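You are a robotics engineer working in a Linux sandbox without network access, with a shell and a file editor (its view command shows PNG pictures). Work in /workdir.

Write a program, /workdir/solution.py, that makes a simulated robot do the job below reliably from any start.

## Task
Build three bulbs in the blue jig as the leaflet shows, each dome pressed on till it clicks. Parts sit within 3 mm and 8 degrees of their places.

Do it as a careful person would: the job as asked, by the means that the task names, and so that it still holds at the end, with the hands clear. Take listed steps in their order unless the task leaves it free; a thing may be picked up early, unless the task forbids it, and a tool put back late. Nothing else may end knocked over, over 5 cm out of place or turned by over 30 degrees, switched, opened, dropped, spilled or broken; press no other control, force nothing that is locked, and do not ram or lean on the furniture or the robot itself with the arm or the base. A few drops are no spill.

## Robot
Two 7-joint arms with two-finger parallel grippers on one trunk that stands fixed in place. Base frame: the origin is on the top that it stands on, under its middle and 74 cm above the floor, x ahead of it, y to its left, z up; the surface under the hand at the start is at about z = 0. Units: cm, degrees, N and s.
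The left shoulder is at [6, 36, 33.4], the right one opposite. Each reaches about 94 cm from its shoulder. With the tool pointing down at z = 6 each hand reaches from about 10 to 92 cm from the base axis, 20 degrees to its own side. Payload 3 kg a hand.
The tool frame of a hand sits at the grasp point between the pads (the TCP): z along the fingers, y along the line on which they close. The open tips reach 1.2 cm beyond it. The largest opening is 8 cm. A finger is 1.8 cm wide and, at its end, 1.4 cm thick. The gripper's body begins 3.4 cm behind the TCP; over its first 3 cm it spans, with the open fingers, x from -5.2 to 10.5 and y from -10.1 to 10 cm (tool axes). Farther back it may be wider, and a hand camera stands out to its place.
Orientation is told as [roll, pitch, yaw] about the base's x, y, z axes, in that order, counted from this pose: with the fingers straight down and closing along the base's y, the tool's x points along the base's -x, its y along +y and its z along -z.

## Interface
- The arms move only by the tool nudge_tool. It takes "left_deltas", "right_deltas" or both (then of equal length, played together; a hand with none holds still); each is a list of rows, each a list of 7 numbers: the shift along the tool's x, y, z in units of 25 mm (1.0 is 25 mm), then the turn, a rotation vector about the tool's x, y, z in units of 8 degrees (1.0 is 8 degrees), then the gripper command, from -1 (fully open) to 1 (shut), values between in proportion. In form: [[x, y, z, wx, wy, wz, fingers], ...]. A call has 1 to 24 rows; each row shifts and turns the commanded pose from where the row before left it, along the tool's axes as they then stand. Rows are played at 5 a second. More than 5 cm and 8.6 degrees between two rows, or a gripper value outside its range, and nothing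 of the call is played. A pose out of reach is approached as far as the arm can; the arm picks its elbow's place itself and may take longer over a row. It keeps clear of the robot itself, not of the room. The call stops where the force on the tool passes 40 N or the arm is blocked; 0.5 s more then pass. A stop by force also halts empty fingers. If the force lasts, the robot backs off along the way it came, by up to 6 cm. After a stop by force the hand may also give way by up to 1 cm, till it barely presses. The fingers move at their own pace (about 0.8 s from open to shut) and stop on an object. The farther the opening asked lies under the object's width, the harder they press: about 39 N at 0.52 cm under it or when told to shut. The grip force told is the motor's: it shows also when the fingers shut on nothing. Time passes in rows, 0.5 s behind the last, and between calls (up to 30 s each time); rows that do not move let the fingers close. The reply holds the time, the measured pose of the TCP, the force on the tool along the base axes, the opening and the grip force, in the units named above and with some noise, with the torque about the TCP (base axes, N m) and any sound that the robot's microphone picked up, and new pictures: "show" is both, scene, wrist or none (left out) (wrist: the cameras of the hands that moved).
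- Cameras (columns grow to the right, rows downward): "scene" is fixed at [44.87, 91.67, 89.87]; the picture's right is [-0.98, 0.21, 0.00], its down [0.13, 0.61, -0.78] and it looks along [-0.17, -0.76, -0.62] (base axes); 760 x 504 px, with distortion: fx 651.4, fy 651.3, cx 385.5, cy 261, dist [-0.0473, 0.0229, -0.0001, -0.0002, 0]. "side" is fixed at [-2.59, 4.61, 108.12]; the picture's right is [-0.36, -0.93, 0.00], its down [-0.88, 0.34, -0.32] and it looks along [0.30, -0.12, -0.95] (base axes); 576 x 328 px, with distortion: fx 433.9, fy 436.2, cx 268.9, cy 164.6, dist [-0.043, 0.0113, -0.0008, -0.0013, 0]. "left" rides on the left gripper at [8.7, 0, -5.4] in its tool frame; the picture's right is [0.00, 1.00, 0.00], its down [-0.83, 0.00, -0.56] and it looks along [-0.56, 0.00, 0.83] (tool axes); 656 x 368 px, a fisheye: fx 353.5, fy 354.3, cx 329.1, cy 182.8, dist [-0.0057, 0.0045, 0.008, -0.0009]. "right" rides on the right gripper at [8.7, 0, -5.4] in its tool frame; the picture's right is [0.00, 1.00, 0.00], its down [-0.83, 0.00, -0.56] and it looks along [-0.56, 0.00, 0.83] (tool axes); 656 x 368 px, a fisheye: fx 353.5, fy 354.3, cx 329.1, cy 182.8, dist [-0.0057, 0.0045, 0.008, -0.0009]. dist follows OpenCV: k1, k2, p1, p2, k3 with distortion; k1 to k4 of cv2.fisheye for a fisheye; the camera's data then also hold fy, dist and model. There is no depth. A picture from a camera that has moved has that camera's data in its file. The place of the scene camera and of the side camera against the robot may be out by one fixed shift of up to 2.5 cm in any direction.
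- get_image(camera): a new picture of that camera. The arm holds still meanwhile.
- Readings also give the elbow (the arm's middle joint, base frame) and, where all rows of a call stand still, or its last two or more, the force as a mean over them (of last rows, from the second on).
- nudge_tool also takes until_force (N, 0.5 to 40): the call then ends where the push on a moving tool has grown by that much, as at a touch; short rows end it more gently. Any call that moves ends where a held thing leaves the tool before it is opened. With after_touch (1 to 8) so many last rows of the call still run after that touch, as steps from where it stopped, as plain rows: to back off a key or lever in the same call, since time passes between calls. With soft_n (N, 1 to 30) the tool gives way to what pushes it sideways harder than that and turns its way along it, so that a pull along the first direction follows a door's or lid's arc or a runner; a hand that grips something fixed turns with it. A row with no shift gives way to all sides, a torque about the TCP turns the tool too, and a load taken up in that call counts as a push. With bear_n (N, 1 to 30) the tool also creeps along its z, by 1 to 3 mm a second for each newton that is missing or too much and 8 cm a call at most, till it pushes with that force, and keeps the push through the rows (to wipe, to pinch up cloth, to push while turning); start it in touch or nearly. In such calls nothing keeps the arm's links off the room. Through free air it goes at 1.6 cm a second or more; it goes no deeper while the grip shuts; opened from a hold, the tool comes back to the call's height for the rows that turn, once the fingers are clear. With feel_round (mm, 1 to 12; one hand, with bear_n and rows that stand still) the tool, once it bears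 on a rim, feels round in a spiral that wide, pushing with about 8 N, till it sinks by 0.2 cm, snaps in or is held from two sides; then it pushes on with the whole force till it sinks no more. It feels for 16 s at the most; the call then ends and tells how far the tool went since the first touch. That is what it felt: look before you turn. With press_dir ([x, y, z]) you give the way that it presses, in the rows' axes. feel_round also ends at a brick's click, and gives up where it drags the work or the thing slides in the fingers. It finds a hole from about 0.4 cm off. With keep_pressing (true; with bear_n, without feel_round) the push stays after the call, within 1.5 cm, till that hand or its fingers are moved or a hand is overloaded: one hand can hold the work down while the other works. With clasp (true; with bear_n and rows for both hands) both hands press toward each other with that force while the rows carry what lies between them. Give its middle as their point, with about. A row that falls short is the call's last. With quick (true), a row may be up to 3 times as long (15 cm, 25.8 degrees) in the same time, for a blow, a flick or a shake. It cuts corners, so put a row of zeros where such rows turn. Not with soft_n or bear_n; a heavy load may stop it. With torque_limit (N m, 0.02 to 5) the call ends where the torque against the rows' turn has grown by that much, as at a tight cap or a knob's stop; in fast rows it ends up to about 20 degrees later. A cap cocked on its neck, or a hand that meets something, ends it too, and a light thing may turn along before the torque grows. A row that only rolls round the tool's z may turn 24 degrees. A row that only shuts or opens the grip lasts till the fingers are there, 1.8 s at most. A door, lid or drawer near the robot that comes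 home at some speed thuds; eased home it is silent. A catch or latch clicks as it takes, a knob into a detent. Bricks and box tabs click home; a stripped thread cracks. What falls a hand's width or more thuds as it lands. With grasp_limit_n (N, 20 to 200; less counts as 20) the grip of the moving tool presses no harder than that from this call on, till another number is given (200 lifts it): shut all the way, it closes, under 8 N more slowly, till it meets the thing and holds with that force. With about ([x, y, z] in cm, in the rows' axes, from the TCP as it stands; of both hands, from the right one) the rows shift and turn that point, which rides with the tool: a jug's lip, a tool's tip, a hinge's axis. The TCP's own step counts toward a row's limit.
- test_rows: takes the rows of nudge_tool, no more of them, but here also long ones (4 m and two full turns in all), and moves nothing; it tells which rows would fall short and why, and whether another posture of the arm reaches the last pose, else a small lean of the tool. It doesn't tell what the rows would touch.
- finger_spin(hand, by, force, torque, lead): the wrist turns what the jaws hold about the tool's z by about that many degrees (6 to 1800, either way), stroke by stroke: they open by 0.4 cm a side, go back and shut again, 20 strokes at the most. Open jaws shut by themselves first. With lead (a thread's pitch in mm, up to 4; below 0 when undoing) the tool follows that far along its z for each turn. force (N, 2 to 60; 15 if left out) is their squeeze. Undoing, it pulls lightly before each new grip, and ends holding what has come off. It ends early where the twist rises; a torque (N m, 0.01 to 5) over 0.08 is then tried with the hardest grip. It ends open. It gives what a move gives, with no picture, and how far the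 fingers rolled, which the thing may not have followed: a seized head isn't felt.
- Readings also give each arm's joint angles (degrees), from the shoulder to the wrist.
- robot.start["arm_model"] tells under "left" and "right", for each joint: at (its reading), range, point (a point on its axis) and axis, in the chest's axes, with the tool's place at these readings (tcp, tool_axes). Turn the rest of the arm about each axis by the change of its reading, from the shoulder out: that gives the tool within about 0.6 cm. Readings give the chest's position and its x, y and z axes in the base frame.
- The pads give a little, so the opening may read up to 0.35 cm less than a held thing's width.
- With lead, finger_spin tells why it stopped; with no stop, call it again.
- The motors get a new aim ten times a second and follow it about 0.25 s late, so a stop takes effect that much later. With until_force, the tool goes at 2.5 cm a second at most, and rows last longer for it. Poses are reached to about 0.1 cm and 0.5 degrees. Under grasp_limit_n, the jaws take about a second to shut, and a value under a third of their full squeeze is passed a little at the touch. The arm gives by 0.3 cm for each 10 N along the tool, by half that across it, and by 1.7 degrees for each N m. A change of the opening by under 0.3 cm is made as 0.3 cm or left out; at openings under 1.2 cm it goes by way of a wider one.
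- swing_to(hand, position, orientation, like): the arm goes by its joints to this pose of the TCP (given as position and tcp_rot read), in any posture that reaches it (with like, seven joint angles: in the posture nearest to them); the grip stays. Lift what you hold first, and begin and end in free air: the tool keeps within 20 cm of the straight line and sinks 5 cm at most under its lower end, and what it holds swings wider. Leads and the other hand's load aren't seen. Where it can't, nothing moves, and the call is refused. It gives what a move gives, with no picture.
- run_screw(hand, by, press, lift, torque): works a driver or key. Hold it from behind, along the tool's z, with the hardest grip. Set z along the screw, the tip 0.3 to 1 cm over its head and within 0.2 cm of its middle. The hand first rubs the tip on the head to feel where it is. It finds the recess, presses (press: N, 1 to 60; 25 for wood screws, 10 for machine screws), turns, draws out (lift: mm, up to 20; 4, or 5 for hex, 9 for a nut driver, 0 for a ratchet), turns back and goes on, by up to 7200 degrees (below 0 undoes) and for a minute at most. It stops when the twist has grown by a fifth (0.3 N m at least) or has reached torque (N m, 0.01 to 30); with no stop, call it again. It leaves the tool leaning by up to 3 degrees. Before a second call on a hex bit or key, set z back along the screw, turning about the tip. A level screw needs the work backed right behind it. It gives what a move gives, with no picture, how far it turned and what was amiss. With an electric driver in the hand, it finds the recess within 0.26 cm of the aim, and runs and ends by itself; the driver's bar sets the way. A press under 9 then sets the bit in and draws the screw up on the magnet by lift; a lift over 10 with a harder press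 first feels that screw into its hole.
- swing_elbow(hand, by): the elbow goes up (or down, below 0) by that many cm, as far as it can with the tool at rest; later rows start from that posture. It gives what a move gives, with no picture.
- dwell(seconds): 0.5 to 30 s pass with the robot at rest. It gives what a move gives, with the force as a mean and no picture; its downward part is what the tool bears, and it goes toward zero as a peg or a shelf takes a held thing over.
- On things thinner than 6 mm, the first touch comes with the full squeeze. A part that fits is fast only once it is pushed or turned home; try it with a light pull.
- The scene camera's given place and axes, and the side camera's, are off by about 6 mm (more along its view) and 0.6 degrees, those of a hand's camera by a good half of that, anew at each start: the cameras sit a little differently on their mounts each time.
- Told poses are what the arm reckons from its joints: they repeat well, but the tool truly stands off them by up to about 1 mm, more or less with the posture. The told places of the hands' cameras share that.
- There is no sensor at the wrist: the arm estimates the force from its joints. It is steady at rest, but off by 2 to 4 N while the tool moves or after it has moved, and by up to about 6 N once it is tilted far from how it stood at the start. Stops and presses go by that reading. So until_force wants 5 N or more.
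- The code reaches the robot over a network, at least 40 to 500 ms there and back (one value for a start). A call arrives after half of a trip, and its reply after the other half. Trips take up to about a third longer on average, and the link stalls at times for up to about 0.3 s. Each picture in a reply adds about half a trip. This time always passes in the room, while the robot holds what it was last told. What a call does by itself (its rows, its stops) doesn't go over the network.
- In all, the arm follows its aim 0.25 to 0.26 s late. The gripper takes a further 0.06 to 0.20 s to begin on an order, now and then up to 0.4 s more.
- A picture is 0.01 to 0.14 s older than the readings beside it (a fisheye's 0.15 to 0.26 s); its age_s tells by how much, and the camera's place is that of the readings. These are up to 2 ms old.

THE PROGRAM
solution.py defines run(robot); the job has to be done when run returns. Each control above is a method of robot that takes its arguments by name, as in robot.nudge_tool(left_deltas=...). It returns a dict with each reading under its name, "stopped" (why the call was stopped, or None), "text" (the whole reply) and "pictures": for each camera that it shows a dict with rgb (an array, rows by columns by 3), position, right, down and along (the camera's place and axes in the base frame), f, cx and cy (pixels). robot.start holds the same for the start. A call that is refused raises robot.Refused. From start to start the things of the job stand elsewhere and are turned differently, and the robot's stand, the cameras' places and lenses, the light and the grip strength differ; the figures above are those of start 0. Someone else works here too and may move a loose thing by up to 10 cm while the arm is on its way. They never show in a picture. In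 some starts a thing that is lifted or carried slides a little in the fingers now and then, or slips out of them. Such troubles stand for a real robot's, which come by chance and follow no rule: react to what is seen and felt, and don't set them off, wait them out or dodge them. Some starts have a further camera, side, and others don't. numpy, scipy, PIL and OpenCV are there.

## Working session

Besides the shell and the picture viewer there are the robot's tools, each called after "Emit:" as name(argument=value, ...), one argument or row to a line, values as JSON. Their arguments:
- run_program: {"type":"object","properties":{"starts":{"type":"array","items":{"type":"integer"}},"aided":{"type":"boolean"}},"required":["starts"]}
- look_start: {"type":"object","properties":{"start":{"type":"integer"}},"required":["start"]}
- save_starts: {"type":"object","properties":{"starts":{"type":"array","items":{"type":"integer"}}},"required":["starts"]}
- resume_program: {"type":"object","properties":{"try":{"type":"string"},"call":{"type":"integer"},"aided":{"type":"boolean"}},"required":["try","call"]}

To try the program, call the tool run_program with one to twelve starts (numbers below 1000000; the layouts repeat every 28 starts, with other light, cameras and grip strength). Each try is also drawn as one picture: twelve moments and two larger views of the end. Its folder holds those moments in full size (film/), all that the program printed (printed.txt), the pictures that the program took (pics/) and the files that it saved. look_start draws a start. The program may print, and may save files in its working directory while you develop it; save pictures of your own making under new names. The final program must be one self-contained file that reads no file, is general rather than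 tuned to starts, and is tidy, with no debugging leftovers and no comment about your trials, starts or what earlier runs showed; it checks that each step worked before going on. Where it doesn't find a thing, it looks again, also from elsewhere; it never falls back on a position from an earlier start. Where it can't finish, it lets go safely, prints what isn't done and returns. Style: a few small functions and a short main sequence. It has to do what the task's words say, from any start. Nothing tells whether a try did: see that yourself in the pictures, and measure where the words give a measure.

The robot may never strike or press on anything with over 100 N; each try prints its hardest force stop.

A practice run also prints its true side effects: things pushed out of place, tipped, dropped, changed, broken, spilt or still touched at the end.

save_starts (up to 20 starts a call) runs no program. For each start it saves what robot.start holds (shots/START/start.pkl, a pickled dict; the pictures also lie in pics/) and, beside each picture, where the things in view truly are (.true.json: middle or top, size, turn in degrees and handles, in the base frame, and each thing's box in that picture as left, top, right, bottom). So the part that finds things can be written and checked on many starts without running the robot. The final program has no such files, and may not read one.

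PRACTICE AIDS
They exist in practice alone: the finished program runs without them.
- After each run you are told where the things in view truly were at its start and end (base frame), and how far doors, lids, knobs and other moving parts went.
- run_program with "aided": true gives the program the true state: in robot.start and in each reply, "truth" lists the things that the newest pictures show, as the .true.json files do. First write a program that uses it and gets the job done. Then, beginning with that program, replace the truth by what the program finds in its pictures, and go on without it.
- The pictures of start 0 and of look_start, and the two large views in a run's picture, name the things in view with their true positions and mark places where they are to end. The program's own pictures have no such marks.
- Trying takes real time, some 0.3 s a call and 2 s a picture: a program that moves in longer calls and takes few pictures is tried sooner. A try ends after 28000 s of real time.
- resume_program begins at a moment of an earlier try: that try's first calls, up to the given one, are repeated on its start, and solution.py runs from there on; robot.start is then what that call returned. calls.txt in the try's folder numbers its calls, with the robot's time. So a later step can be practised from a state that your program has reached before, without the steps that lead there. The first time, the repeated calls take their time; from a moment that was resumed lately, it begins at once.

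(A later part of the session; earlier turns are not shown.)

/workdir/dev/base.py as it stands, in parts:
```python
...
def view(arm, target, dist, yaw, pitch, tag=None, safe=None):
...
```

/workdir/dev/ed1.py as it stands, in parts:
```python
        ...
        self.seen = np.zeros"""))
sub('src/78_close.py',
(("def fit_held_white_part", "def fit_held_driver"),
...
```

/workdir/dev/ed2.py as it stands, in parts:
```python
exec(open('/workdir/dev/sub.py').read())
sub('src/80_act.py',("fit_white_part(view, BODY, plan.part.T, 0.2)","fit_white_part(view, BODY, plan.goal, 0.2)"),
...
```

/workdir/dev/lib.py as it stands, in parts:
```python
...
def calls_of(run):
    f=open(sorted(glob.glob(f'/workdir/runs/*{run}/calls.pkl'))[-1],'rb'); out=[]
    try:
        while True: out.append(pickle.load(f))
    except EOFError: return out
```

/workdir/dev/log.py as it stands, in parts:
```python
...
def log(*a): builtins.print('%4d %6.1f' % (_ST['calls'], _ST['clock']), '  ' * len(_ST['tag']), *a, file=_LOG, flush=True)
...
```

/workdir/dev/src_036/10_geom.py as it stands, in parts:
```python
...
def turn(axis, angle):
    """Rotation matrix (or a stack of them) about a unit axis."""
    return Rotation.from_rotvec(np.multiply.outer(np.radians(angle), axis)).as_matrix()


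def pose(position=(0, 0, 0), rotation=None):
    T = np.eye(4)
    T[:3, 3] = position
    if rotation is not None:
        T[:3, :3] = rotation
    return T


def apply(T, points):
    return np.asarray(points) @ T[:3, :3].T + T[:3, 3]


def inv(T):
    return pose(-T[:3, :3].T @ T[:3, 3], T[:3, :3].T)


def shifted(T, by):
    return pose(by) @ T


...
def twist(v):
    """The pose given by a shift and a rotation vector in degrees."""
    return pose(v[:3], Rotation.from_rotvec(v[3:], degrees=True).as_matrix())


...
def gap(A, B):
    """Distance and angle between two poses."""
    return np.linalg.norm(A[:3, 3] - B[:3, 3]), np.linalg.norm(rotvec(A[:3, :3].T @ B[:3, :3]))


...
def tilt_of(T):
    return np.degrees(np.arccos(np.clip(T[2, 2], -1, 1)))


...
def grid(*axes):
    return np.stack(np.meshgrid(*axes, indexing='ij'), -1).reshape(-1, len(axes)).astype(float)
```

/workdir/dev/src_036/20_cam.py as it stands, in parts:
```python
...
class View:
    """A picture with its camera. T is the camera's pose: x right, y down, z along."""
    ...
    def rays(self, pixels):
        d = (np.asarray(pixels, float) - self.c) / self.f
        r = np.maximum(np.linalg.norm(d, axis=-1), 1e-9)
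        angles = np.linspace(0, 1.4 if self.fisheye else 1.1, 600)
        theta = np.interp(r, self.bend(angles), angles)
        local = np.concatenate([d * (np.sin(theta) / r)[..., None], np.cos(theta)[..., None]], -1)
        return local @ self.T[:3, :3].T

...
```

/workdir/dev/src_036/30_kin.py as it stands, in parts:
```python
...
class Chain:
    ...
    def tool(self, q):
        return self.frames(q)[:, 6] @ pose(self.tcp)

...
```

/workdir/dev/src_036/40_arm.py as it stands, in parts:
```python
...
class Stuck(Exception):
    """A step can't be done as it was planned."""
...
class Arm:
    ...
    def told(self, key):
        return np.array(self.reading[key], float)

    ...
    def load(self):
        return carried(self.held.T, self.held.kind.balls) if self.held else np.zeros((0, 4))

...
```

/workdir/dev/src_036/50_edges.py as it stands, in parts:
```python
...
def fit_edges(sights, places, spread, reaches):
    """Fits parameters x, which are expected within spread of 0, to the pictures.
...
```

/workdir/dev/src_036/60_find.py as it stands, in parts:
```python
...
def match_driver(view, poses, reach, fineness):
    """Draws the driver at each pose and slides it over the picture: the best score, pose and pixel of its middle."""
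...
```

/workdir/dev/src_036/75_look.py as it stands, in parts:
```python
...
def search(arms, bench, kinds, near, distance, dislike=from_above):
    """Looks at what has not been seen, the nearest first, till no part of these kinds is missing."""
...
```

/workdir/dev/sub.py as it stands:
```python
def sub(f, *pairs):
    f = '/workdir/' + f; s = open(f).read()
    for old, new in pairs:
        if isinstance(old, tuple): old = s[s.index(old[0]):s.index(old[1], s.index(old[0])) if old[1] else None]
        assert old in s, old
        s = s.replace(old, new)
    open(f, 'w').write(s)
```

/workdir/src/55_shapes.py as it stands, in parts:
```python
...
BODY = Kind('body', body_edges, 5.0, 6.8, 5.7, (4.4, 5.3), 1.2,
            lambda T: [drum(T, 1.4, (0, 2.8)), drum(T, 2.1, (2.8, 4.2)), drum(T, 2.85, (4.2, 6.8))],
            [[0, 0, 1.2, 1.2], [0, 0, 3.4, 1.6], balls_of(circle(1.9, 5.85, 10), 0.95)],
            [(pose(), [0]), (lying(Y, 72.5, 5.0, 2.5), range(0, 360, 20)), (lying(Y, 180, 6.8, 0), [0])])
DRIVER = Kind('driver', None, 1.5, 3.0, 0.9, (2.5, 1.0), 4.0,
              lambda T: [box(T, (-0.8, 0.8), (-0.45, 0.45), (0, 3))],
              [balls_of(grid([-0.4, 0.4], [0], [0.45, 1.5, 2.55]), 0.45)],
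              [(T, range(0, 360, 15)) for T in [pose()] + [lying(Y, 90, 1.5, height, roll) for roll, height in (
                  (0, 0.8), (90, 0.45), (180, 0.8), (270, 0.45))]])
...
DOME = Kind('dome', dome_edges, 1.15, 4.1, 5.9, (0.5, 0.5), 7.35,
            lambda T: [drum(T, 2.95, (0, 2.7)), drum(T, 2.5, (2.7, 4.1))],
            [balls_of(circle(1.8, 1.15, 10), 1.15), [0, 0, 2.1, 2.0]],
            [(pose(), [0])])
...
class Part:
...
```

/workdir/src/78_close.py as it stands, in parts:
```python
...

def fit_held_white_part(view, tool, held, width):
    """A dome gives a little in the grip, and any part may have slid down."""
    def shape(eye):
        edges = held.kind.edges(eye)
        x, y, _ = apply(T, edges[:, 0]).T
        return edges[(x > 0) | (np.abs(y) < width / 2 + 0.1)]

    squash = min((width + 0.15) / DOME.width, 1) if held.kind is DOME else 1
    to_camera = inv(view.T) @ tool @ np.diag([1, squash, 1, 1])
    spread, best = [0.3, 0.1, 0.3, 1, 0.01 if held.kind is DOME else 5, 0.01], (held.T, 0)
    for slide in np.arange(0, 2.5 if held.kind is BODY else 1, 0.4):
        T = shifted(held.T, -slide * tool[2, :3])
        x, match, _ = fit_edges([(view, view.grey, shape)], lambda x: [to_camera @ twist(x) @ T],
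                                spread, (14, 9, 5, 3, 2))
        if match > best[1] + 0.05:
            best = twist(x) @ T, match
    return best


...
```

```bash
cd /workdir && grep -B1 "HELD body m0.[2-6]" runs/03[2-7]*/log.txt | grep -v "^--" | sed 's/  */ /g' | cut -c1-150; cat dev/log.py
```

```text
runs/032_start198/log.txt- 123 223.3 pic 25 r T[14.2 13.08 9.22][ 41.9 -11. 144.8]
runs/032_start198/log.txt: 123 223.3 HELD body m0.61 w5.65 prior err [-0.07 0.06 0.17] err [-0.11 0.06 0.11] tilt 2.6/0 yaw -30/150.0
runs/032_start203/log.txt- 143 264.7 pic 28 r T[13.96 13.1 9.2 ][ 19.9 -19.7 88.5]
runs/032_start203/log.txt: 143 264.7 HELD body m0.65 w5.63 prior err [ 0.06 -0.01 0.06] err [-0.13 -0.08 0.08] tilt 0.2/0 yaw 60/-120.0
runs/034_start259/log.txt- 142 256.5 pic 28 r T[14.34 13.17 9.21][ 19.4 -19.8 88.7]
runs/034_start259/log.txt: 142 256.5 HELD body m0.66 w5.63 prior err [ 0.04 -0.03 0.02] err [-0.07 -0.09 0.05] tilt 0.5/0 yaw 60/-120.0
runs/035_start293/log.txt- 128 244.8 pic 23 l T[ 29.15 -29.07 11.41][ -23.7 -6.4 -148.1]
runs/035_start293/log.txt: 128 244.8 HELD body m0.69 w5.64 prior err [-0. -0.08 0.09] err [-0.15 -0.05 0.09] tilt 1.1/0 yaw -90/90.0
runs/035_start293/log.txt- 184 360.0 pic 31 r T[ 43.46 -66.18 9.89][ 0.1 -0. -31.9]
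runs/035_start293/log.txt: 184 360.0 HELD body m0.45 w2.09 prior err [ 0.02 0.05 -1.7 ] err [ 0.02 0.05 -1.7 ] tilt 72.1/105 yaw -32/87.0
runs/035_start293/log.txt- 203 392.3 pic 34 r T[ 46.24 -67.97 9.18][ 8.7 -32.3 29.2]
runs/035_start293/log.txt: 203 392.3 HELD body m0.58 w5.66 prior err [-0.16 -0.06 0.07] err [-0.16 -0.04 0.13] tilt 3.2/1 yaw 30/130.0
runs/035_start295/log.txt- 167 314.1 pic 28 l T[ 12.12 -11.94 9.24][ -22.9 -17.5 -103.1]
runs/035_start295/log.txt: 167 314.1 HELD body m0.50 w5.66 prior err [0.1 0.05 0.05] err [-0.13 0.04 0.01] tilt 1.0/0 yaw 60/60.0
runs/035_start296/log.txt- 149 331.0 pic 24 r T[ 29.25 -51.84 11.35][ 0.1 -17.9 -0.2]
runs/035_start296/log.txt: 149 331.0 HELD body m0.55 w5.63 prior err [-0.01 -0.02 0.15] err [-0.1 -0.05 0.15] tilt 1.0/0 yaw 90/90.0
runs/035_start303/log.txt- 211 395.8 pic 38 r T[42.08 -9.08 9.22][ 0. -24.9 0.1]
runs/035_start303/log.txt: 211 395.8 HELD body m0.48 w5.65 prior err [-0.13 -0.04 0.17] err [ 0.13 -0.06 -0.02] tilt 6.9/1 yaw 1/45.0
runs/036_start315/log.txt- 146 269.5 pic 29 r T[14.15 13.15 9.2 ][ 19.6 -19.3 88.8]
runs/036_start315/log.txt: 146 269.5 HELD body m0.61 w5.63 prior err [ 0.07 -0.03 0.08] err [-0.05 -0.09 0.07] tilt 0.7/1 yaw 60/-120.0
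runs/036_start325/log.txt- 260 500.8 pic 48 r T[42.73 6.14 9.94][ 0.2 -0.1 62.9]
runs/036_start325/log.txt: 260 500.8 HELD body m0.47 w2.10 prior err [ 0.07 -0.04 -0.1 ] err [ 0.17 -0.08 0.74] tilt 71.4/75 yaw 64/-13.0
runs/036_start325/log.txt- 328 641.4 pic 59 r T[44.12 10.31 9.83][ 0.1 -0.2 91.3]
runs/036_start325/log.txt: 328 641.4 HELD body m0.39 w5.67 prior err [-0.23 -0. 0.26] err [-0.23 -0. 0.26] tilt 71.7/75 yaw 90/165.0
runs/037_start184/log.txt- 164 370.0 pic 27 l T[ 29.21 -34.22 10.42][ 0.1 -0.1 -44.6]
runs/037_start184/log.txt: 164 370.0 HELD body m0.24 w5.68 prior err [-2.75 -0.06 1.95] err [-2.75 -0.06 1.95] tilt 0.4/76 yaw -90/57.0
runs/037_start188/log.txt- 182 320.2 pic 31 l T[ 42.15 -14.99 10.49][-10.6 -39. -28.9]
runs/037_start188/log.txt: 182 320.2 HELD body m0.27 w5.67 prior err [-0.19 -0.01 0.01] err [-0.19 -0.01 0.01] tilt 0.2/1 yaw -30/-63.0
runs/037_start253/log.txt- 159 290.8 pic 30 r T[44.97 12.02 9.88][ 0.1 -0.1 67.4]
runs/037_start253/log.txt: 159 290.8 HELD body m0.48 w2.20 prior err [-0.02 -0.03 0.1 ] err [0.17 0.06 0.85] tilt 58.3/72 yaw 67/149.0
runs/037_start253/log.txt- 179 326.1 pic 33 r T[46.16 15.08 10.48][ 31.4 -31.3 85.8]
runs/037_start253/log.txt: 179 326.1 HELD body m0.47 w5.68 prior err [-0.2 -0.04 0.05] err [ 0.15 -0.05 -0.26] tilt 5.0/0 yaw 90/165.0
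runs/037_start253/log.txt- 205 374.1 pic 36 l T[ 29.16 -31.76 10.42][ 0.2 -0. -105.5]
runs/037_start253/log.txt: 205 374.1 HELD body m0.67 w5.68 prior err [-0.09 -0.06 0.05] err [0.05 0.08 0.01] tilt 0.6/0 yaw 90/91.0


# ======== dev logging
import pickle, time, traceback, builtins
np.set_printoptions(precision=2, suppress=True, linewidth=220)
LIMIT = 2000
_LOG = open('log.txt', 'w'); _ST = {'clock': 0, 'truth': None, 'n': 0, 'calls': 0, 'tag': []}; _T0 = time.time()
def log(*a): builtins.print('%4d %6.1f' % (_ST['calls'], _ST['clock']), '  ' * len(_ST['tag']), *a, file=_LOG, flush=True)
def fmt(a):
    if isinstance(a, Part): return '<%s %s yaw%.0f tilt%.1f m%.2f d%.0f>' % (a.kind.name, a.T[:3, 3], yaw_of(a.T[:3, 0]), tilt_of(a.T), a.match, a.distance)
    if isinstance(a, Kind): return a.name
    if isinstance(a, Stroke): return '<stroke %s %s %s %s>' % (a.arm.name, fmt(a.part), fmt(a.start), a.shift)
    if isinstance(a, Arm): return a.name
    if isinstance(a, Plan): return '<plan %s %s cost%.1f sock%s goal%s g%s>' % (a.arm.name, fmt(a.part), a.cost, a.socket, a.goal[:3, 3], rotvec(a.grasp.tool[:3, :3] @ DOWN).round())
    if isinstance(a, np.ndarray) and a.shape == (4, 4): return 'T%s%s' % (a[:3, 3], rotvec(a[:3, :3] if a[2, 2] > 0 else a[:3, :3] @ DOWN).round(1))
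    if isinstance(a, (View, Bench)) or callable(a): return ''
    if isinstance(a, (list, tuple)): return '' if a and isinstance(a[0], (Arm, View)) else '[' + ' '.join(fmt(x) for x in a) + ']'
    if isinstance(a, float): return '%.2f' % a
    return str(a)
def _wrap(name, enter):
    f = globals().get(name)
    if f is None: return
    def g(*a, **k):
        if enter: log(name, *[fmt(x) for x in a])
        _ST['tag'].append(name); t = time.process_time()
        try: r = f(*a, **k)
        except Stuck as e: log('STUCK', e); raise
        finally: _ST['tag'].pop()
        if r is not None or not enter: log('=' if enter else name + ' =', fmt(r), '(%.1fs)' % (time.process_time() - t) if time.process_time() - t > 3 else '')
        return r
    globals()[name] = g
for _n in 'find_jig calibrate search inspect pick set_down insert check recover put_aside drag'.split(): _wrap(_n, True)
for _n in 'fit_mount pocket_turn press'.split(): _wrap(_n, False)
_call = Arm.call
_TR = open('trace.txt', 'w'); _CALLS = open('calls.pkl', 'wb')
def _c(self, control, **a):
    q0 = self.joints
    if _ST['clock'] > LIMIT: raise SystemExit
    try: r = _call(self, control, **a)
    except Stuck as e:
        log('REFUSED', control, self.name, 'from', fmt(self.tool), q0, 'to', np.array(a.get('position')), np.array(a.get('like')), 'other', self.other.joints, 'w', self.width); raise
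    _ST['calls'] += 1; _ST['clock'] = r.get('clock', _ST['clock'])
    pickle.dump((control, a, {k: v for k, v in r.items() if k not in ('pictures', 'text')}), _CALLS); _CALLS.flush()
    rows = a.get(self.name + '_deltas')
    what = ('n%d g%.2f ' % (len(rows), 4 - 4 * rows[0][6]) + ' '.join('%s=%s' % (k[:5], v) for k, v in a.items() if 'deltas' not in k)) if rows else ('off%.0f' % np.abs(self.joints - a['like']).max() if 'like' in a else '')
    builtins.print('%4d %6.1f' % (_ST['calls'], _ST['clock']), '/'.join(_ST['tag'][-1:]), self.name[0], control[:5], what, fmt(self.tool), 'w%.2f' % self.width, 'F', self.told(self.name + '_ft_force').round(0), self.joints.round() if 'like' in a else '', str(r.get('stopped') or '')[:18], r.get('heard') or '', file=_TR, flush=True)
    if r.get('stopped') or r.get('heard'): log('!', str(r.get('stopped'))[11:17], str(r.get('stopped'))[30:70].replace('the force on the tool changed', 'F'), r.get('heard') or '', self.tool[:3, 3], 'w', self.width, 'foot %.2f' % (self.tool @ self.held.T)[2, 3] if self.held else '')
    if control == 'get_image':
        _ST['n'] += 1; tr = r.get('truth'); tr = tr['things'] if isinstance(tr, dict) else tr
        pickle.dump(dict(pic=r['pictures'][self.name], p=self.tool[:3, 3], R=self.tool[:3, :3], arm=self.name, w=self.width, truth=tr, q=self.joints, qo=self.other.joints,
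                         mount=self.mount, tag='/'.join(_ST['tag']), held=self.held and (self.held.kind.name, self.held.T)), open('v%03d.pkl' % _ST['n'], 'wb'))
        _ST['truth'] = tr
        log('pic', _ST['n'], self.name[0], fmt(self.tool))
    return r
Arm.call = _c
_run = run
def run(robot):
    try: _run(robot)
    except Exception: log(traceback.format_exc()); raise
    finally: log('real', time.time() - _T0, 'cpu', time.process_time())
_route = Arm.route
def _r2(self, goal, solids):
    try: return _route(self, goal, solids)
    except Stuck: log('NO ROUTE', self.name, self.joints, goal, self.chain.tool(np.array([self.joints, goal]))[:, :3, 3].ravel()); raise
Arm.route = _r2

def _true(kind, near):
    ts = [t for t in _ST['truth'] or [] if t['name'].endswith(kind.name)]
    t = min(ts, key=lambda t: np.linalg.norm(np.array(t['centre']) - near), default=None)
    return t
def _err(part, T):
    c = apply(T, part.kind.height / 2 * Z); t = _true(part.kind, c)
    if t is None: return np.full(3, np.nan), ''
    return c - t['centre'], 'tilt %.1f/%s yaw %.0f/%s' % (tilt_of(T), t.get('tilt'), yaw_of(T[:3, 0]), t.get('yaw'))
_refit = refit
def refit(view, bench, part):
    old = part.T; r = _refit(view, bench, part); e, n = _err(part, part.T)
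    log('REFIT', part.kind.name, r, 'moved', part.T[:3, 3] - old[:3, 3], 'err', e, n); return r
_mh = measure_held
def measure_held(arm, view, **k):
    old = arm.held.T; _mh(arm, view, **k); e, n = _err(arm.held, arm.tool @ arm.held.T); e0, _ = _err(arm.held, arm.tool @ old); _ST['he'] = e; _ST['R'] = arm.tool[:3, :3]
    log('HELD0' if k else 'HELD', arm.held.kind.name, 'm%.2f w%.2f' % (arm.held.match, arm.width), 'prior err', e0 @ _ST['R'], 'err', e @ _ST['R'], n)
_ms = measure_seat
def measure_seat(view, bench, socket, kind):
    r = _ms(view, bench, socket, kind); est = bench.seat(BODY, socket)[:3, 3] + r + 3.4 * Z
    t = _true(BODY, est) if bench.bulbs[socket] else None
    tc = np.array(t['centre']) if t else np.array([round(bench.jig[0, 3] - .2) + .2, round(bench.jig[1, 3]) - (socket - 1) * PITCH, 4.6])
    log('SEAT shift', r, 'err', (est - tc) @ _ST['R'], 'REL', (est - tc - _ST['he']) @ _ST['R']); return r
def _dump(name, arms, bench):
    P = lambda p: (p.kind.name, p.T, p.match, p.distance)
    pickle.dump(dict(jig=bench.jig,tray=bench.tray,fixed=bench.fixed,screens=bench.screens,seen=bench.seen,parts=[P(p) for p in bench.parts],bulbs=[[P(p) for p in b] for b in bench.bulbs],mounts=[a.mount for a in arms],failed=[a.failed for a in arms]),open(name,'wb'))
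_cp = choose_plan
def choose_plan(arms, bench, kind):
    _dump('last.pkl', arms, bench); t = time.process_time(); r = _cp(arms, bench, kind)
    if time.process_time() - t > 15: log('NOTE plan%.0fs' % (time.process_time() - t))
    return r
_fa = fit_all
def fit_all(arms, bench, kind):
    if kind is BODY:
        _dump('bench.pkl', arms, bench)
    log('=====', kind.name, [len(bench.loose(k)) for k in KINDS]); _fa(arms, bench, kind)
_fib = find_in_body
def find_in_body(view, body):
    d = _fib(view, body); t = _true(DRIVER, body[:3, 3] + 4 * Z) or dict(centre=[0, 0, 0], yaw=0)
    log('INBODY', d and '%s axis %s m%.2f' % (d.middle - body[:3, 3] * [1, 1, 0], d.T[:3, 2], d.match), 'TRUE', np.array(t['centre']) - body[:3, 3] * [1, 1, 0], t.get('tilt'), t['yaw'], t.get('foot_top_z'))
    return d
_wrap('stroke_upright', True)
```

```bash
cd /workdir && sed -n 1,52p src/55_shapes.py; cat src/50_edges.py
```

```text
# ---------------------------------------------------------------- what the things look like

PITCH = 8.8             # between the jig's sockets
JIG_TOP, TRAY_TOP = 1.15, 0.6
TRAY_HALF = np.array([11.4, 7.15])

BODY_PROFILE = np.array([(0, 2.4), (1.18, 2.4), (2.85, 5.7), (2.85, 6.8), (0, 6.8)])
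PLATE_PROFILE = np.array([(0, 0), (2.53, 0), (2.53, 0.15), (0, 0.15)])
KNOB_PROFILE = np.array([(0, 0.15), (0.6, 0.15), (0.6, 1.4), (0, 1.4)])
DOME_PROFILE = np.array([(0, 0), (2.55, 0)] + [(2.95 * np.cos(a), 1.15 + 2.95 * np.sin(a))
                                               for a in np.radians(np.linspace(-12, 90, 18))])


def body_edges(eye):
    outline = lathe_outline(BODY_PROFILE, eye)
    if eye[2] < -5:     # the cap stands before it
        return outline[np.min([passes(outline, eye, z) for z in (0, 1.2, 2.3)], 0) > 1.3]
    return np.concatenate([outline, hoop(2.68, 6.8, 1, eye, 36)]) if eye[2] > 9.5 else outline


def plate_edges(eye):
    disc = lathe_outline(PLATE_PROFILE, eye)
    if eye[2] < 0:
        return disc
    return np.concatenate([disc[passes(disc, eye, 1.4) > 0.7], lathe_outline(KNOB_PROFILE, eye, 24) * [[1], [-1]]])


def dome_edges(eye):
    return lathe_outline(DOME_PROFILE, eye)


def jig_outline(eye):
    """The long sides of the jig's plate, and its ends beside the clamps; blue counts as bright."""
    edges = []
    for side in (1, -1):
        z = JIG_TOP if eye[1] * side < 2.97 else 0.0
        edges.append(line([-12.45, side * 2.97, z], [12.45, side * 2.97, z], -side * Y, eye, 40))
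        z = JIG_TOP if eye[0] * side < 12.45 else 0.0
        edges += [line([side * 12.45, y * 1.5, z], [side * 12.45, y * 2.9, z], -side * X, eye, 4) for y in (1, -1)]
    edges = np.concatenate(edges)
    return edges[np.min([passes(edges, eye, z, i * PITCH * X) for i in (-1, 0, 1) for z in (2, 3.1)], 0) > 2]


def jig_rings(eye):
    """The near outer and the far inner edges of the sockets' lit tops."""
    edges = []
    for centre in np.outer([-1, 0, 1], PITCH * X):
        out = circle(1.0, 0.0, 40)
        toward, unslotted = out @ unit((eye - centre) * [1, 1, 0]), np.abs(out[:, 1]) > 0.4
        edges += [hoop(1.8, 3.1, -1, eye, 40, centre)[unslotted & (toward > 0.3)],
                  hoop(1.13, 2.88, 1, eye, 40, centre)[unslotted & (toward < -0.3)]]
    return np.concatenate(edges)
# ---------------------------------------------------------------- fitting outlines to pictures
# A shape is a function of the eye's place in the thing's frame. It gives the edges that can be seen
# from there as rows of [point, direction across the edge toward its brighter side].

GLARE = 0.4     # by about so many pixels, bright things may look larger or smaller all round


def edge(points, tangents, brighter, eye):
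    across = unit(np.cross(tangents, points - eye))
    return np.stack([points, across * np.sign((across * brighter).sum(1))[:, None]], 1)


def hoop(radius, z, brighter, eye, n=48, centre=0.0):
    """A level circle, brighter on its outside (1) or its inside (-1)."""
    out = circle(1.0, 0.0, n)
    return edge(centre + radius * out + z * Z, out[:, [1, 0, 2]] * [-1, 1, 0], brighter * out, eye)


def line(a, b, brighter, eye, n):
    a, b = np.array(a, float), np.array(b, float)
    return edge(a + np.outer((np.arange(n) + 0.5) / n, b - a), b - a, brighter, eye)


def lathe_outline(profile, eye, n=48):
    """The outline of a bright, convex, turned thing, given its (r, z) corners from bottom to top."""
    steps = np.diff(profile, axis=0)
    normals = unit(steps[:, ::-1] * [1, -1])
    out = circle(1.0, 0.0, n)
    rest = normals[:, 1] * eye[2] - (normals * profile[:-1]).sum(1)
    facing = np.outer(normals[:, 0], out @ eye) + rest[:, None] > 0
    k, a = np.nonzero(facing[:-1] != facing[1:])
    outward = normals[k] + normals[k + 1]
    edges = [edge(profile[k + 1, :1] * out[a] + profile[k + 1, 1:] * Z, out[a][:, [1, 0, 2]] * [-1, 1, 0],
                  -outward[:, :1] * out[a] - outward[:, 1:] * Z, eye)]
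    cosines = -rest / np.where(normals[:, 0] > 0, normals[:, 0] * np.hypot(*eye[:2]) + 1e-9, np.nan)
    for k in np.flatnonzero(np.abs(cosines) < 1):
        count = max(round(np.linalg.norm(steps[k]) * n / 18), 1)
        along = profile[k] + np.outer((np.arange(count) + 0.5) / count, steps[k])
        for angle in np.arctan2(eye[1], eye[0]) + np.arccos(cosines[k]) * np.array([-1, 1]):
            plane = np.array([[np.cos(angle), np.sin(angle), 0], Z])
            edges.append(np.stack([along @ plane, np.tile(-normals[k] @ plane, (count, 1))], 1))
    return np.concatenate(edges)


def passes(edges, eye, z, centre=0.0):
    """How far from the axis the lines of sight to the edges cross the height z."""
    points = edges[:, 0]
    crossing = points + (eye - points) * ((z - points[:, 2]) / (eye[2] - points[:, 2]))[:, None]
    return np.linalg.norm((crossing - centre)[:, :2], axis=1)


def find_edges(view, image, edges, T, reach):
    """Looks for each edge within reach (pixels) of where the pose T in the camera's frame puts it.

    Gives the normal of the plane of sight through it, whether it is in view and whether it was found."""
    points, across = apply(T, edges[:, 0]), edges[:, 1] @ T[:3, :3].T
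    pixel = np.linalg.norm(points, axis=1, keepdims=True) / view.f[0]
    sideways = np.cross(unit(points), across)
    offsets = np.arange(-reach - 1.5, reach + 1.6, 0.5)
    spots = points[:, None, None] + pixel[:, None, None] * (
        offsets[:, None, None] * across[:, None, None] + np.array([[-1.0], [0], [1]]) * sideways[:, None, None])
    pixels = view.project(apply(view.T, spots))
    slope = 2 * ndimage.gaussian_filter1d(sample(image, pixels).mean(2), 1.2, 1, order=1)
    before, here, after = slope[:, 2:-4], slope[:, 3:-3], slope[:, 4:-2]
    peaks = here * (here >= before) * (here > after) * view.shows(pixels[:, 3:-3, 1])
    rows = np.arange(len(edges))
    best = (peaks * np.exp(-0.5 * (offsets[3:-3] / reach) ** 2)).argmax(1)
    a, b, c = before[rows, best], here[rows, best], after[rows, best]
    shift = offsets[3:-3][best] + np.clip(0.25 * (a - c) / np.minimum(a - 2 * b + c, -1e-6), -0.5, 0.5)
    normals = unit(np.cross(sideways, points + shift[:, None] * pixel * across))
    shown = view.shows(pixels[:, len(offsets) // 2, 1])
    return normals, shown, shown & (peaks[rows, best] > 3)


def fit_edges(sights, places, spread, reaches):
    """Fits parameters x, which are expected within spread of 0, to the pictures.

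    sights lists (view, image, shape); places(x) gives the pose of each shape in its camera's frame.
    Returns x, the share of the edges in view that match, and the share of the edges in view."""
    spread = np.r_[spread, GLARE]
    x = np.zeros(len(spread))
    for reach in reaches:
        seen = []
        for (view, image, shape), T in zip(sights, places(x[:-1])):
            edges = shape(inv(T)[:3, 3])
            normals, shown, found = find_edges(view, image, edges, T, reach)
            seen.append((edges[found, 0], normals[found] * view.f[0], shown))

        def misses(x):
            return x[-1] + np.concatenate([(unit(apply(T, points)) * normals).sum(1)
                                           for (points, normals, _), T in zip(seen, places(x[:-1]))])

        start = misses(x)
        slopes = np.stack([(misses(x + 1e-3 * step) - start) * 1e3 for step in np.diag(spread)], 1)
        left = start
        for tolerance in np.geomspace(reach, max(reach / 5, 0.4), 4):
            weighted = slopes.T / (1 + (left / tolerance) ** 2) / 0.8 ** 2
            step = -np.linalg.solve(weighted @ slopes + np.eye(len(x)), weighted @ start + x / spread)
            left = start + slopes @ step
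        x = x + step * spread
    shown = np.concatenate([s for _, _, s in seen])
    return x[:-1], (np.abs(left) < 1).sum() / max(shown.sum(), 1), shown.mean()


def fit_pose(view, shape, T, spread, reaches, pivot):
    """The pose near T at which the shape fits best; spread is along and about the base's axes."""
    centre = pose(apply(T, pivot * Z))
    to_camera, rest = inv(view.T) @ centre, inv(centre) @ T
    x, match, shown = fit_edges([(view, view.grey, shape)], lambda x: [to_camera @ twist(x) @ rest], spread, reaches)
    return centre @ twist(x) @ rest, match, shown
```

```bash
cd /workdir && cat > dev/carry.py <<'EOF'
import sys
exec(open('/workdir/dev/lib.py').read())
import collections
rows=[]
for run in sys.argv[1:]:
  for d in sorted(glob.glob(f'/workdir/runs/{run}_start*')):
    tr=[l.split() for l in open(d+'/trace.txt')]
    calls=calls_of(d.split('/')[-1])
    seq=[];prev=None
    for t,(c,a,r) in zip(tr,calls):
        if c=='swing_to':
            h=a['hand']; w=r[h+'_width']; ff=r[h+'_finger_force']
            if ff>5 and w>0.5:
                R=Rotation.from_euler('xyz',r[h+'_tcp_rot'],True).as_matrix()
                if not seq: q0=np.array(prev[h+'_joint angles']); n0=t[0]
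                seq.append(np.degrees(np.arccos(R[2,2]))); q1=np.array(r[h+'_joint angles']); ww=w
        elif seq:
            rows.append((d.split('/')[-1],n0,len(seq),max(seq),ww,np.abs(q1-q0))); seq=[]
        prev=r
print(len(rows), collections.Counter(r[2] for r in rows))
for r in rows:
    if r[3]>70: print(r[0],r[1],r[2],'tilt %.0f w%.1f'%(r[3],r[4]),r[5].round())
EOF
python3 dev/carry.py 035 036 037
```

```text
392 Counter({2: 178, 1: 67, 4: 54, 3: 36, 5: 28, 6: 20, 8: 3, 7: 3, 9: 2, 15: 1})
035_start296 215 1 tilt 72 w5.7 [15. 35.  3. 52. 24. 85. 27.]
035_start304 164 1 tilt 73 w5.7 [20. 24.  0. 30. 52. 68.  5.]
036_start325 348 2 tilt 72 w5.7 [18. 14. 14. 10. 61. 66. 44.]
037_start184 148 15 tilt 108 w5.7 [206. 123. 112.  14.  70.  28.  30.]
037_start269 129 6 tilt 72 w5.7 [ 11.  11.  50.  19.  95. 109.  85.]
037_start325 128 6 tilt 72 w5.7 [ 11.  11.  48.  19.  97. 109.  88.]
```

```bash
cd /workdir && python3 - <<'EOF'
exec(open('/workdir/dev/sub.py').read())
sub('src/78_close.py',
(('def fit_held_white_part', 'def measure_held'), '''def swung(T, angle, pinch):
    """A pose in the tool's frame, turned about the line on which the fingers pinch."""
    return pose(pinch * Z, turn(Y, angle)) @ pose(-pinch * Z) @ T


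def fit_held_white_part(view, tool, held, width):
    """A dome gives a little in the grip, any part may have slid down, and a body may have swung round."""
    def shape(eye):
        edges = held.kind.edges(eye)
        x, y, _ = apply(T, edges[:, 0]).T
        return edges[(x > 0) | (np.abs(y) < width / 2 + 0.1)]

    squash = min((width + 0.15) / DOME.width, 1) if held.kind is DOME else 1
    to_camera = inv(view.T) @ tool @ np.diag([1, squash, 1, 1])
    spread, best = [0.3, 0.1, 0.3, 1, 0.01 if held.kind is DOME else 5, 0.01], (held.T, 0)
    slides = np.arange(0, 2.5 if held.kind is BODY else 1, 0.4)
    guesses = [(shifted(held.T, -slide * tool[2, :3]), 0.05) for slide in slides]
    if held.kind is BODY:
        guesses += [(swung(held.T, angle, pinch), 0.2) for angle, pinch in grid(range(-108, 109, 12), [-0.4, 0.4])]
    for T, lead in guesses:
        if best[1] + lead < 0.85 or lead < 0.1:
            x, match, shown = fit_edges([(view, view.grey, shape)], lambda x: [to_camera @ twist(x) @ T],
                                        spread, (14, 9, 5, 3, 2))
            if match > best[1] + lead:
                best = twist(x) @ T, match
    return best


def fit_held_driver(view, tool, held):
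    """The picture can't tell how far off the driver is; on the line of sight, the likeliest place is taken."""
    fits = []
    for angle in range(-24, 25, 3):
        match, T, pixel = match_driver(view, [tool @ swung(held.T, angle, 0.9)], 0.8, 22)
        fits.append((match - 0.01 * (angle != 0) - 0.001 * abs(angle), T, pixel))
    match, T, pixel = max(fits, key=lambda fit: fit[0])
    if T is None:
        return held.T, 0
    T, eye, sight = inv(tool) @ T, apply(inv(tool), view.eye), view.rays(pixel) @ tool[:3, :3]
    eye -= 0.06 * X         # its colours show a little toward the camera
    middle, weights = apply(T, DRIVER.middle), sight / np.array([0.13, 0.13, 0.07]) ** 2
    return shifted(T, eye + sight * ((middle - eye) @ weights) / (sight @ weights) - middle), match


'''))
EOF
sed -n 20,85p src/78_close.py; cat dev/sub.py
```

```text
    part.T = new.T
    return True


def swung(T, angle, pinch):
    """A pose in the tool's frame, turned about the line on which the fingers pinch."""
    return pose(pinch * Z, turn(Y, angle)) @ pose(-pinch * Z) @ T


def fit_held_white_part(view, tool, held, width):
    """A dome gives a little in the grip, any part may have slid down, and a body may have swung round."""
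    def shape(eye):
        edges = held.kind.edges(eye)
        x, y, _ = apply(T, edges[:, 0]).T
        return edges[(x > 0) | (np.abs(y) < width / 2 + 0.1)]

    squash = min((width + 0.15) / DOME.width, 1) if held.kind is DOME else 1
    to_camera = inv(view.T) @ tool @ np.diag([1, squash, 1, 1])
    spread, best = [0.3, 0.1, 0.3, 1, 0.01 if held.kind is DOME else 5, 0.01], (held.T, 0)
    slides = np.arange(0, 2.5 if held.kind is BODY else 1, 0.4)
    guesses = [(shifted(held.T, -slide * tool[2, :3]), 0.05) for slide in slides]
    if held.kind is BODY:
        guesses += [(swung(held.T, angle, pinch), 0.2) for angle, pinch in grid(range(-108, 109, 12), [-0.4, 0.4])]
    for T, lead in guesses:
        if best[1] + lead < 0.85 or lead < 0.1:
            x, match, shown = fit_edges([(view, view.grey, shape)], lambda x: [to_camera @ twist(x) @ T],
                                        spread, (14, 9, 5, 3, 2))
            if match > best[1] + lead:
                best = twist(x) @ T, match
    return best


def fit_held_driver(view, tool, held):
    """The picture can't tell how far off the driver is; on the line of sight, the likeliest place is taken."""
    fits = []
    for angle in range(-24, 25, 3):
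        match, T, pixel = match_driver(view, [tool @ swung(held.T, angle, 0.9)], 0.8, 22)
        fits.append((match - 0.01 * (angle != 0) - 0.001 * abs(angle), T, pixel))
    match, T, pixel = max(fits, key=lambda fit: fit[0])
    if T is None:
        return held.T, 0
    T, eye, sight = inv(tool) @ T, apply(inv(tool), view.eye), view.rays(pixel) @ tool[:3, :3]
    eye -= 0.06 * X         # its colours show a little toward the camera
    middle, weights = apply(T, DRIVER.middle), sight / np.array([0.13, 0.13, 0.07]) ** 2
    return shifted(T, eye + sight * ((middle - eye) @ weights) / (sight @ weights) - middle), match


def measure_held(arm, view):
    """Finds how the part really sits between the fingers."""
    if not arm.holds:
        raise Stuck(f'the {arm.held.kind.name} has slipped out of the fingers')
    if arm.held.kind is DRIVER:
        T, match = fit_held_driver(view, arm.tool, arm.held)
    else:
        T, match = fit_held_white_part(view, arm.tool, arm.held, arm.width)
    arm.held.match = match
    if match > (0.75 if arm.held.kind is DRIVER else 0.45):
        arm.held.T = T


def find_in_body(view, body):
    """The driver as it stands or leans in the body at this pose, or None."""
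    centre = body @ pose(4.6 * Z)
    poses = [centre @ pose(rotation=turn(X, b) @ turn(Y, a)) @ pose(-DRIVER.middle)
             for a, b in grid(range(-45, 46, 9), range(-36, 37, 9))]
    match, T, pixel = match_driver(view, poses, 1.0, 12)
def sub(f, *pairs):
    f = '/workdir/' + f; s = open(f).read()
    for old, new in pairs:
        if isinstance(old, tuple): old = s[s.index(old[0]):s.index(old[1], s.index(old[0])) if old[1] else None]
        assert old in s, old
        s = s.replace(old, new)
    open(f, 'w').write(s)
```

```bash
cd /workdir && cat > dev/t_heldbody.py <<'EOF'
import sys,re
exec(open('/workdir/dev/lib.py').read())
for d in sorted(glob.glob('/workdir/runs/02[2-9]_start*')+glob.glob('/workdir/runs/03*_start*')):
    if not os.path.exists(d+'/log.txt'): continue
    L=open(d+'/log.txt').read().split('\n')
    for a,b in zip(L,L[1:]):
        m=re.search(r'HELD body m(\S+)',b); p=re.search(r'pic (\d+)',a)
        if m and p and float(m.group(1))<float(sys.argv[1]):
            dd=pickle.load(open(d+'/v%03d.pkl'%int(p.group(1)),'rb'))
            v=View(dd['pic']); v.T=v.told@dd['mount']; tool=pose(dd['p'],dd['R'])
            held=Part(BODY,dd['held'][1]); t0=time.time()
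            T,match=fit_held_white_part(v,tool,held,dd['w'])
            c=apply(tool@T,3.4*Z); ts=[t for t in dd['truth'] or [] if t['name'].endswith('body')]
            if not ts: continue
            t=min(ts,key=lambda t:np.linalg.norm(np.array(t['centre'])-c))
            print(d[-12:],p.group(1),dd['tag'][-8:],'w%.1f'%dd['w'],'old',m.group(1),'new %.2f'%match,'turn %.0f'%gap(T,held.T)[1],'err',(c-t['centre'])@tool[:3,:3],'tilt %.0f/%s'%(tilt_of(tool@T),t.get('tilt')),'%.1fs'%(time.time()-t0))
EOF
python3 dev/t_heldbody.py 0.66
```

```text
022_start114 33 set_down w5.7 old 0.54 new 0.54 turn 0 err [-0.09  0.08  0.05] tilt 0/0 0.4s
022_start119 36 set_down w5.7 old 0.53 new 0.53 turn 2 err [-0.02  0.06  0.02] tilt 2/0 0.4s
022_start127 32 set_down w5.7 old 0.53 new 0.53 turn 1 err [ 0.07  0.01 -0.1 ] tilt 1/1 0.4s
023_start122 27 set_down w5.7 old 0.58 new 0.58 turn 3 err [-0.03  0.05 -0.07] tilt 3/1 0.4s
023_start125 31 set_down w2.1 old 0.28 new 0.25 turn 1 err [-0.02 -0.03  0.03] tilt 71/73 0.3s
023_start125 34 set_down w5.6 old 0.49 new 0.49 turn 2 err [-0.01 -0.03  0.14] tilt 2/1 0.4s
023_start135 41 set_down w5.7 old 0.64 new 0.64 turn 1 err [-0.08 -0.    0.05] tilt 1/1 0.4s
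024_start136 26 set_down w5.7 old 0.61 new 0.61 turn 3 err [-0.16 -0.03  0.07] tilt 3/0 0.4s
024_start142 25 set_down w5.7 old 0.59 new 0.59 turn 1 err [-0.01  0.11  0.09] tilt 1/0 0.4s
024_start148 38 set_down w5.7 old 0.62 new 0.62 turn 3 err [-0.17 -0.09  0.08] tilt 3/1 0.4s
024_start155 28 set_down w5.7 old 0.58 new 0.58 turn 1 err [-0.17 -0.01  0.09] tilt 1/0 0.4s
024_start163 55 set_down w5.7 old 0.58 new 0.58 turn 0 err [-0.11 -0.07  0.09] tilt 1/1 0.4s
026_start170 25 set_down w5.7 old 0.59 new 0.59 turn 1 err [-0.05  0.04  0.1 ] tilt 1/1 0.4s
026_start172 44 set_down w5.6 old 0.44 new 0.44 turn 3 err [-0.11  0.03  0.  ] tilt 3/1 0.4s
026_start219 47 set_down w5.7 old 0.42 new 0.42 turn 2 err [-0.17  0.    0.08] tilt 2/0 0.4s
027_start201 36 set_down w5.7 old 0.55 new 0.55 turn 2 err [-0.18 -0.04  0.11] tilt 2/1 0.4s
028_start181 31 set_down w2.1 old 0.30 new 0.26 turn 1 err [-0.1   0.02  0.05] tilt 72/72 0.3s
028_start181 34 set_down w5.6 old 0.54 new 0.54 turn 3 err [-0.11 -0.04  0.01] tilt 2/0 0.4s
029_start183 28 set_down w5.7 old 0.49 new 0.49 turn 1 err [-0.06  0.16  0.08] tilt 1/0 0.4s
029_start184 34 set_down w2.5 old 0.41 new 0.41 turn 0 err [-0.17 -0.23  0.55] tilt 71/72 0.3s
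029_start192 29 set_down w2.1 old 0.47 new 0.80 turn 42 err [ 0.08 -0.05  1.11] tilt 114/73 0.2s
029_start208 29 set_down w2.6 old 0.33 new 0.28 turn 3 err [-0.01 -0.01  1.04] tilt 69/72 0.2s
029_start229 39 set_down w5.6 old 0.51 new 0.51 turn 2 err [0.01 0.15 0.06] tilt 2/1 0.4s
031_start193 20 set_down w2.1 old 0.46 new 0.46 turn 5 err [ 0.39 -0.04 -0.15] tilt 163/158 0.4s
031_start193 36 set_down w2.1 old 0.29 new 0.29 turn 2 err [ 0.27 -0.05  0.43] tilt 92/90 0.3s
031_start196 21 set_down w2.1 old 0.45 new 0.45 turn 4 err [ 0.28 -0.09  0.  ] tilt 161/158 0.3s
031_start196 38 set_down w2.1 old 0.62 new 0.69 turn 2 err [-0.11  0.02  0.24] tilt 88/90 0.1s
031_start196 41 set_down w5.7 old 0.41 new 0.41 turn 1 err [-0.09  0.12  0.05] tilt 1/1 0.4s
031_start209 31 set_down w2.1 old 0.53 new 0.53 turn 2 err [0.04 0.05 1.04] tilt 74/73 0.3s
031_start209 34 set_down w2.1 old 0.40 new 0.40 turn 2 err [ 0.26 -0.19  1.54] tilt 74/73 0.3s
031_start209 37 set_down w5.6 old 0.57 new 0.57 turn 4 err [-0.2   0.04  0.15] tilt 4/3 0.4s
032_start198 25 set_down w5.7 old 0.61 new 0.61 turn 2 err [-0.11  0.06  0.11] tilt 3/0 0.4s
032_start203 28 set_down w5.6 old 0.65 new 0.65 turn 0 err [-0.13 -0.08  0.08] tilt 0/0 0.4s
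035_start293 31 set_down w2.1 old 0.45 new 0.45 turn 3 err [-0.2  -0.19 -0.97] tilt 69/105 0.3s
035_start293 34 set_down w5.7 old 0.58 new 0.58 turn 3 err [-0.16 -0.04  0.13] tilt 3/1 0.4s
035_start295 28 set_down w5.7 old 0.50 new 0.50 turn 1 err [-0.13  0.04  0.01] tilt 1/0 0.4s
035_start296 24 insert w5.6 old 0.55 new 0.55 turn 1 err [-0.1  -0.05  0.15] tilt 1/0 0.4s
035_start303 38 set_down w5.7 old 0.48 new 0.48 turn 7 err [ 0.13 -0.06 -0.02] tilt 7/1 0.4s
036_start315 29 set_down w5.6 old 0.61 new 0.61 turn 0 err [-0.05 -0.09  0.07] tilt 1/1 0.4s
036_start325 48 set_down w2.1 old 0.47 new 0.47 turn 1 err [ 0.17 -0.08  0.74] tilt 71/75 0.3s
036_start325 59 set_down w5.7 old 0.39 new 0.39 turn 2 err [-0.1   0.01  0.12] tilt 74/75 0.4s
037_start184 27 insert w5.7 old 0.24 new 0.45 turn 87 err [ 0.12 -0.16 -0.52] tilt 87/76 0.4s
037_start188 31 set_down w5.7 old 0.27 new 0.27 turn 7 err [ 0.2   0.02 -0.26] tilt 7/1 0.4s
037_start253 30 set_down w2.2 old 0.48 new 0.48 turn 13 err [0.17 0.06 0.85] tilt 58/72 0.3s
037_start253 33 set_down w5.7 old 0.47 new 0.47 turn 5 err [ 0.15 -0.05 -0.26] tilt 5/0 0.4s
```

```bash
cd /workdir && python3 - <<'EOF'
exec(open('/workdir/dev/sub.py').read())
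sub('src/78_close.py',
(('def fit_held_white_part', 'def fit_held_driver'), '''def fit_held_white_part(view, tool, held, width):
    """A dome gives a little in the grip, any part may have slid down, and a body may have swung round."""
    def fit(T):
        def shape(eye):
            edges = held.kind.edges(eye)
            x, y, _ = apply(T, edges[:, 0]).T
            return edges[(x > 0) | (np.abs(y) < width / 2 + 0.1)]

        x, match, _ = fit_edges([(view, view.grey, shape)], lambda x: [to_camera @ twist(x) @ T],
                                [0.3, 0.1, 0.3, 1, 0.01 if held.kind is DOME else 5, 0.01], (14, 9, 5, 3, 2))
        return twist(x) @ T, match

    squash = min((width + 0.15) / DOME.width, 1) if held.kind is DOME else 1
    to_camera, best = inv(view.T) @ tool @ np.diag([1, squash, 1, 1]), (held.T, 0)
    for slide in np.arange(0, 2.5 if held.kind is BODY else 1, 0.4):
        found = fit(shifted(held.T, -slide * tool[2, :3]))
        best = found if found[1] > best[1] + 0.05 else best
    if held.kind is BODY and best[1] < 0.4:
        found = max((fit(swung(held.T, angle, -0.4)) for angle in range(-108, 109, 6)), key=lambda found: found[1])
        best = found if found[1] > best[1] + 0.15 else best
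    return best


'''),
(('def measure_held', 'def find_in_body'), '''def measure_held(arm, view):
    """Finds how the part really sits between the fingers. Of a body held by its cap, too little can be seen."""
    held = arm.held
    if not arm.holds:
        raise Stuck(f'the {held.kind.name} has slipped out of the fingers')
    if held.kind is DRIVER:
        T, held.match = fit_held_driver(view, arm.tool, held)
    else:
        T, held.match = fit_held_white_part(view, arm.tool, held, arm.width)
    if held.match > (0.75 if held.kind is DRIVER else 0.4) and arm.width > held.kind.width / 2:
        held.T = T


'''))
EOF
python3 dev/t_heldbody.py 0.46; grep -h "HELD plate m0.[1-4]\|HELD dome m0.[1-4]" runs/0[23]*/log.txt | cut -c1-150
```

```text
023_start125 31 set_down w2.1 old 0.28 new 0.25 turn 1 err [-0.02 -0.03  0.03] tilt 71/73 0.3s
026_start172 44 set_down w5.6 old 0.44 new 0.44 turn 3 err [-0.11  0.03  0.  ] tilt 3/1 0.1s
026_start219 47 set_down w5.7 old 0.42 new 0.42 turn 2 err [-0.17  0.    0.08] tilt 2/0 0.1s
028_start181 31 set_down w2.1 old 0.30 new 0.26 turn 1 err [-0.1   0.02  0.05] tilt 72/72 0.3s
029_start184 34 set_down w2.5 old 0.41 new 0.41 turn 0 err [-0.17 -0.23  0.55] tilt 71/72 0.1s
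029_start208 29 set_down w2.6 old 0.33 new 0.28 turn 3 err [-0.01 -0.01  1.04] tilt 69/72 0.3s
031_start193 36 set_down w2.1 old 0.29 new 0.29 turn 2 err [ 0.27 -0.05  0.43] tilt 92/90 0.3s
031_start196 21 set_down w2.1 old 0.45 new 0.45 turn 4 err [ 0.28 -0.09  0.  ] tilt 161/158 0.1s
031_start196 41 set_down w5.7 old 0.41 new 0.41 turn 1 err [-0.09  0.12  0.05] tilt 1/1 0.1s
031_start209 34 set_down w2.1 old 0.40 new 0.40 turn 2 err [ 0.26 -0.19  1.54] tilt 74/73 0.0s
035_start293 31 set_down w2.1 old 0.45 new 0.45 turn 3 err [-0.2  -0.19 -0.97] tilt 69/105 0.0s
036_start325 59 set_down w5.7 old 0.39 new 0.55 turn 87 err [-1.87  0.04 -3.46] tilt 159/75 0.4s
037_start184 27 insert w5.7 old 0.24 new 0.49 turn 90 err [ 0.17 -0.16 -0.73] tilt 90/76 0.4s
037_start188 31 set_down w5.7 old 0.27 new 0.27 turn 7 err [ 0.2   0.02 -0.26] tilt 7/1 0.4s
 341  568.5    HELD dome m0.45 w5.57 prior err [-0.   -0.09 -0.02] err [-0.21 -0.06  0.18] tilt 0.5/0 yaw 31/-57.0
 411  686.2    HELD dome m0.45 w5.57 prior err [-0.04  0.07 -0.01] err [-0.19  0.04  0.18] tilt 0.2/0 yaw 30/-116.0
 460  713.2    HELD dome m0.49 w5.54 prior err [0.02 0.12 0.03] err [-0.13  0.26  0.22] tilt 0.5/0 yaw 29/-52.0
 426  643.4    HELD dome m0.48 w5.54 prior err [-0.08  0.06 -0.03] err [-0.31  0.04  0.17] tilt 0.4/0 yaw -3/-152.0
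 471  707.1    HELD dome m0.30 w5.54 prior err [-0.05 -0.07  0.15] err [-0.05 -0.07  0.15] tilt 0.0/11 yaw 59/-144.0
 490  733.5    HELD dome m0.43 w5.54 prior err [-0.16  0.06  0.18] err [-0.16  0.06  0.18] tilt 0.0/11 yaw 59/-145.0
 511  761.7        HELD dome m0.43 w5.54 prior err [-0.12 -0.02  0.05] err [-0.12 -0.02  0.05] tilt 0.1/11 yaw 30/-173.0
 593 1000.9    HELD dome m0.45 w5.54 prior err [0.   0.02 0.03] err [0.   0.02 0.03] tilt 0.2/0 yaw -0/-160.0
 645 1087.1    HELD dome m0.49 w5.54 prior err [-0.34  0.1   0.05] err [-0.35  0.09  0.06] tilt 0.1/10 yaw 61/-138.0
 651 1095.4    HELD dome m0.40 w5.54 prior err [-0.33  0.13  0.04] err [-0.33  0.13  0.04] tilt 0.1/11 yaw 61/-138.0
 657 1103.5    HELD dome m0.33 w5.54 prior err [-0.31  0.13  0.04] err [-0.31  0.13  0.04] tilt 0.3/14 yaw 61/-138.0
 663 1112.0    HELD dome m0.44 w5.54 prior err [-0.27  0.1   0.03] err [-0.27  0.1   0.03] tilt 0.3/13 yaw 61/-138.0
 669 1120.1    HELD dome m0.33 w5.54 prior err [-0.34  0.11  0.09] err [-0.34  0.11  0.09] tilt 0.3/14 yaw 61/-138.0
 675 1128.3    HELD dome m0.40 w5.54 prior err [-0.32  0.09  0.12] err [-0.32  0.09  0.12] tilt 0.4/13 yaw 61/-139.0
 681 1136.5    HELD dome m0.40 w5.54 prior err [-0.3   0.15  0.17] err [-0.3   0.15  0.17] tilt 0.3/14 yaw 61/-139.0
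 689 1147.8        HELD dome m0.47 w5.54 prior err [-0.25  0.14  0.15] err [-0.17  0.11  0.07] tilt 0.1/12 yaw 30/-170.0
 898 1487.3    HELD dome m0.43 w5.53 prior err [0.02 0.01 0.03] err [0.02 0.01 0.03] tilt 0.4/0 yaw 29/76.0
 352  618.3    HELD plate m0.45 w1.08 prior err [-0.24 -0.07  0.14] err [-0.24 -0.07  0.14] tilt 0.1/12 yaw -30/106.0
  78  159.3    HELD plate m0.40 w1.08 prior err [-0.04 -0.05 -0.  ] err [-0.04 -0.05 -0.  ] tilt 0.2/0 yaw 60/-46.0
  80  170.1    HELD plate m0.49 w1.08 prior err [ 0.02 -0.08  0.13] err [-0.01 -0.1   0.25] tilt 5.9/0 yaw 30/-76.0
 370  659.9    HELD plate m0.11 w1.08 prior err [-0.14 -0.02  0.12] err [-0.14 -0.02  0.12] tilt 0.2/50 yaw 0/153.0
 468  840.6    HELD dome m0.44 w5.54 prior err [ 0.13 -0.07 -0.11] err [ 0.13 -0.07 -0.11] tilt 0.4/0 yaw 30/-54.0
```

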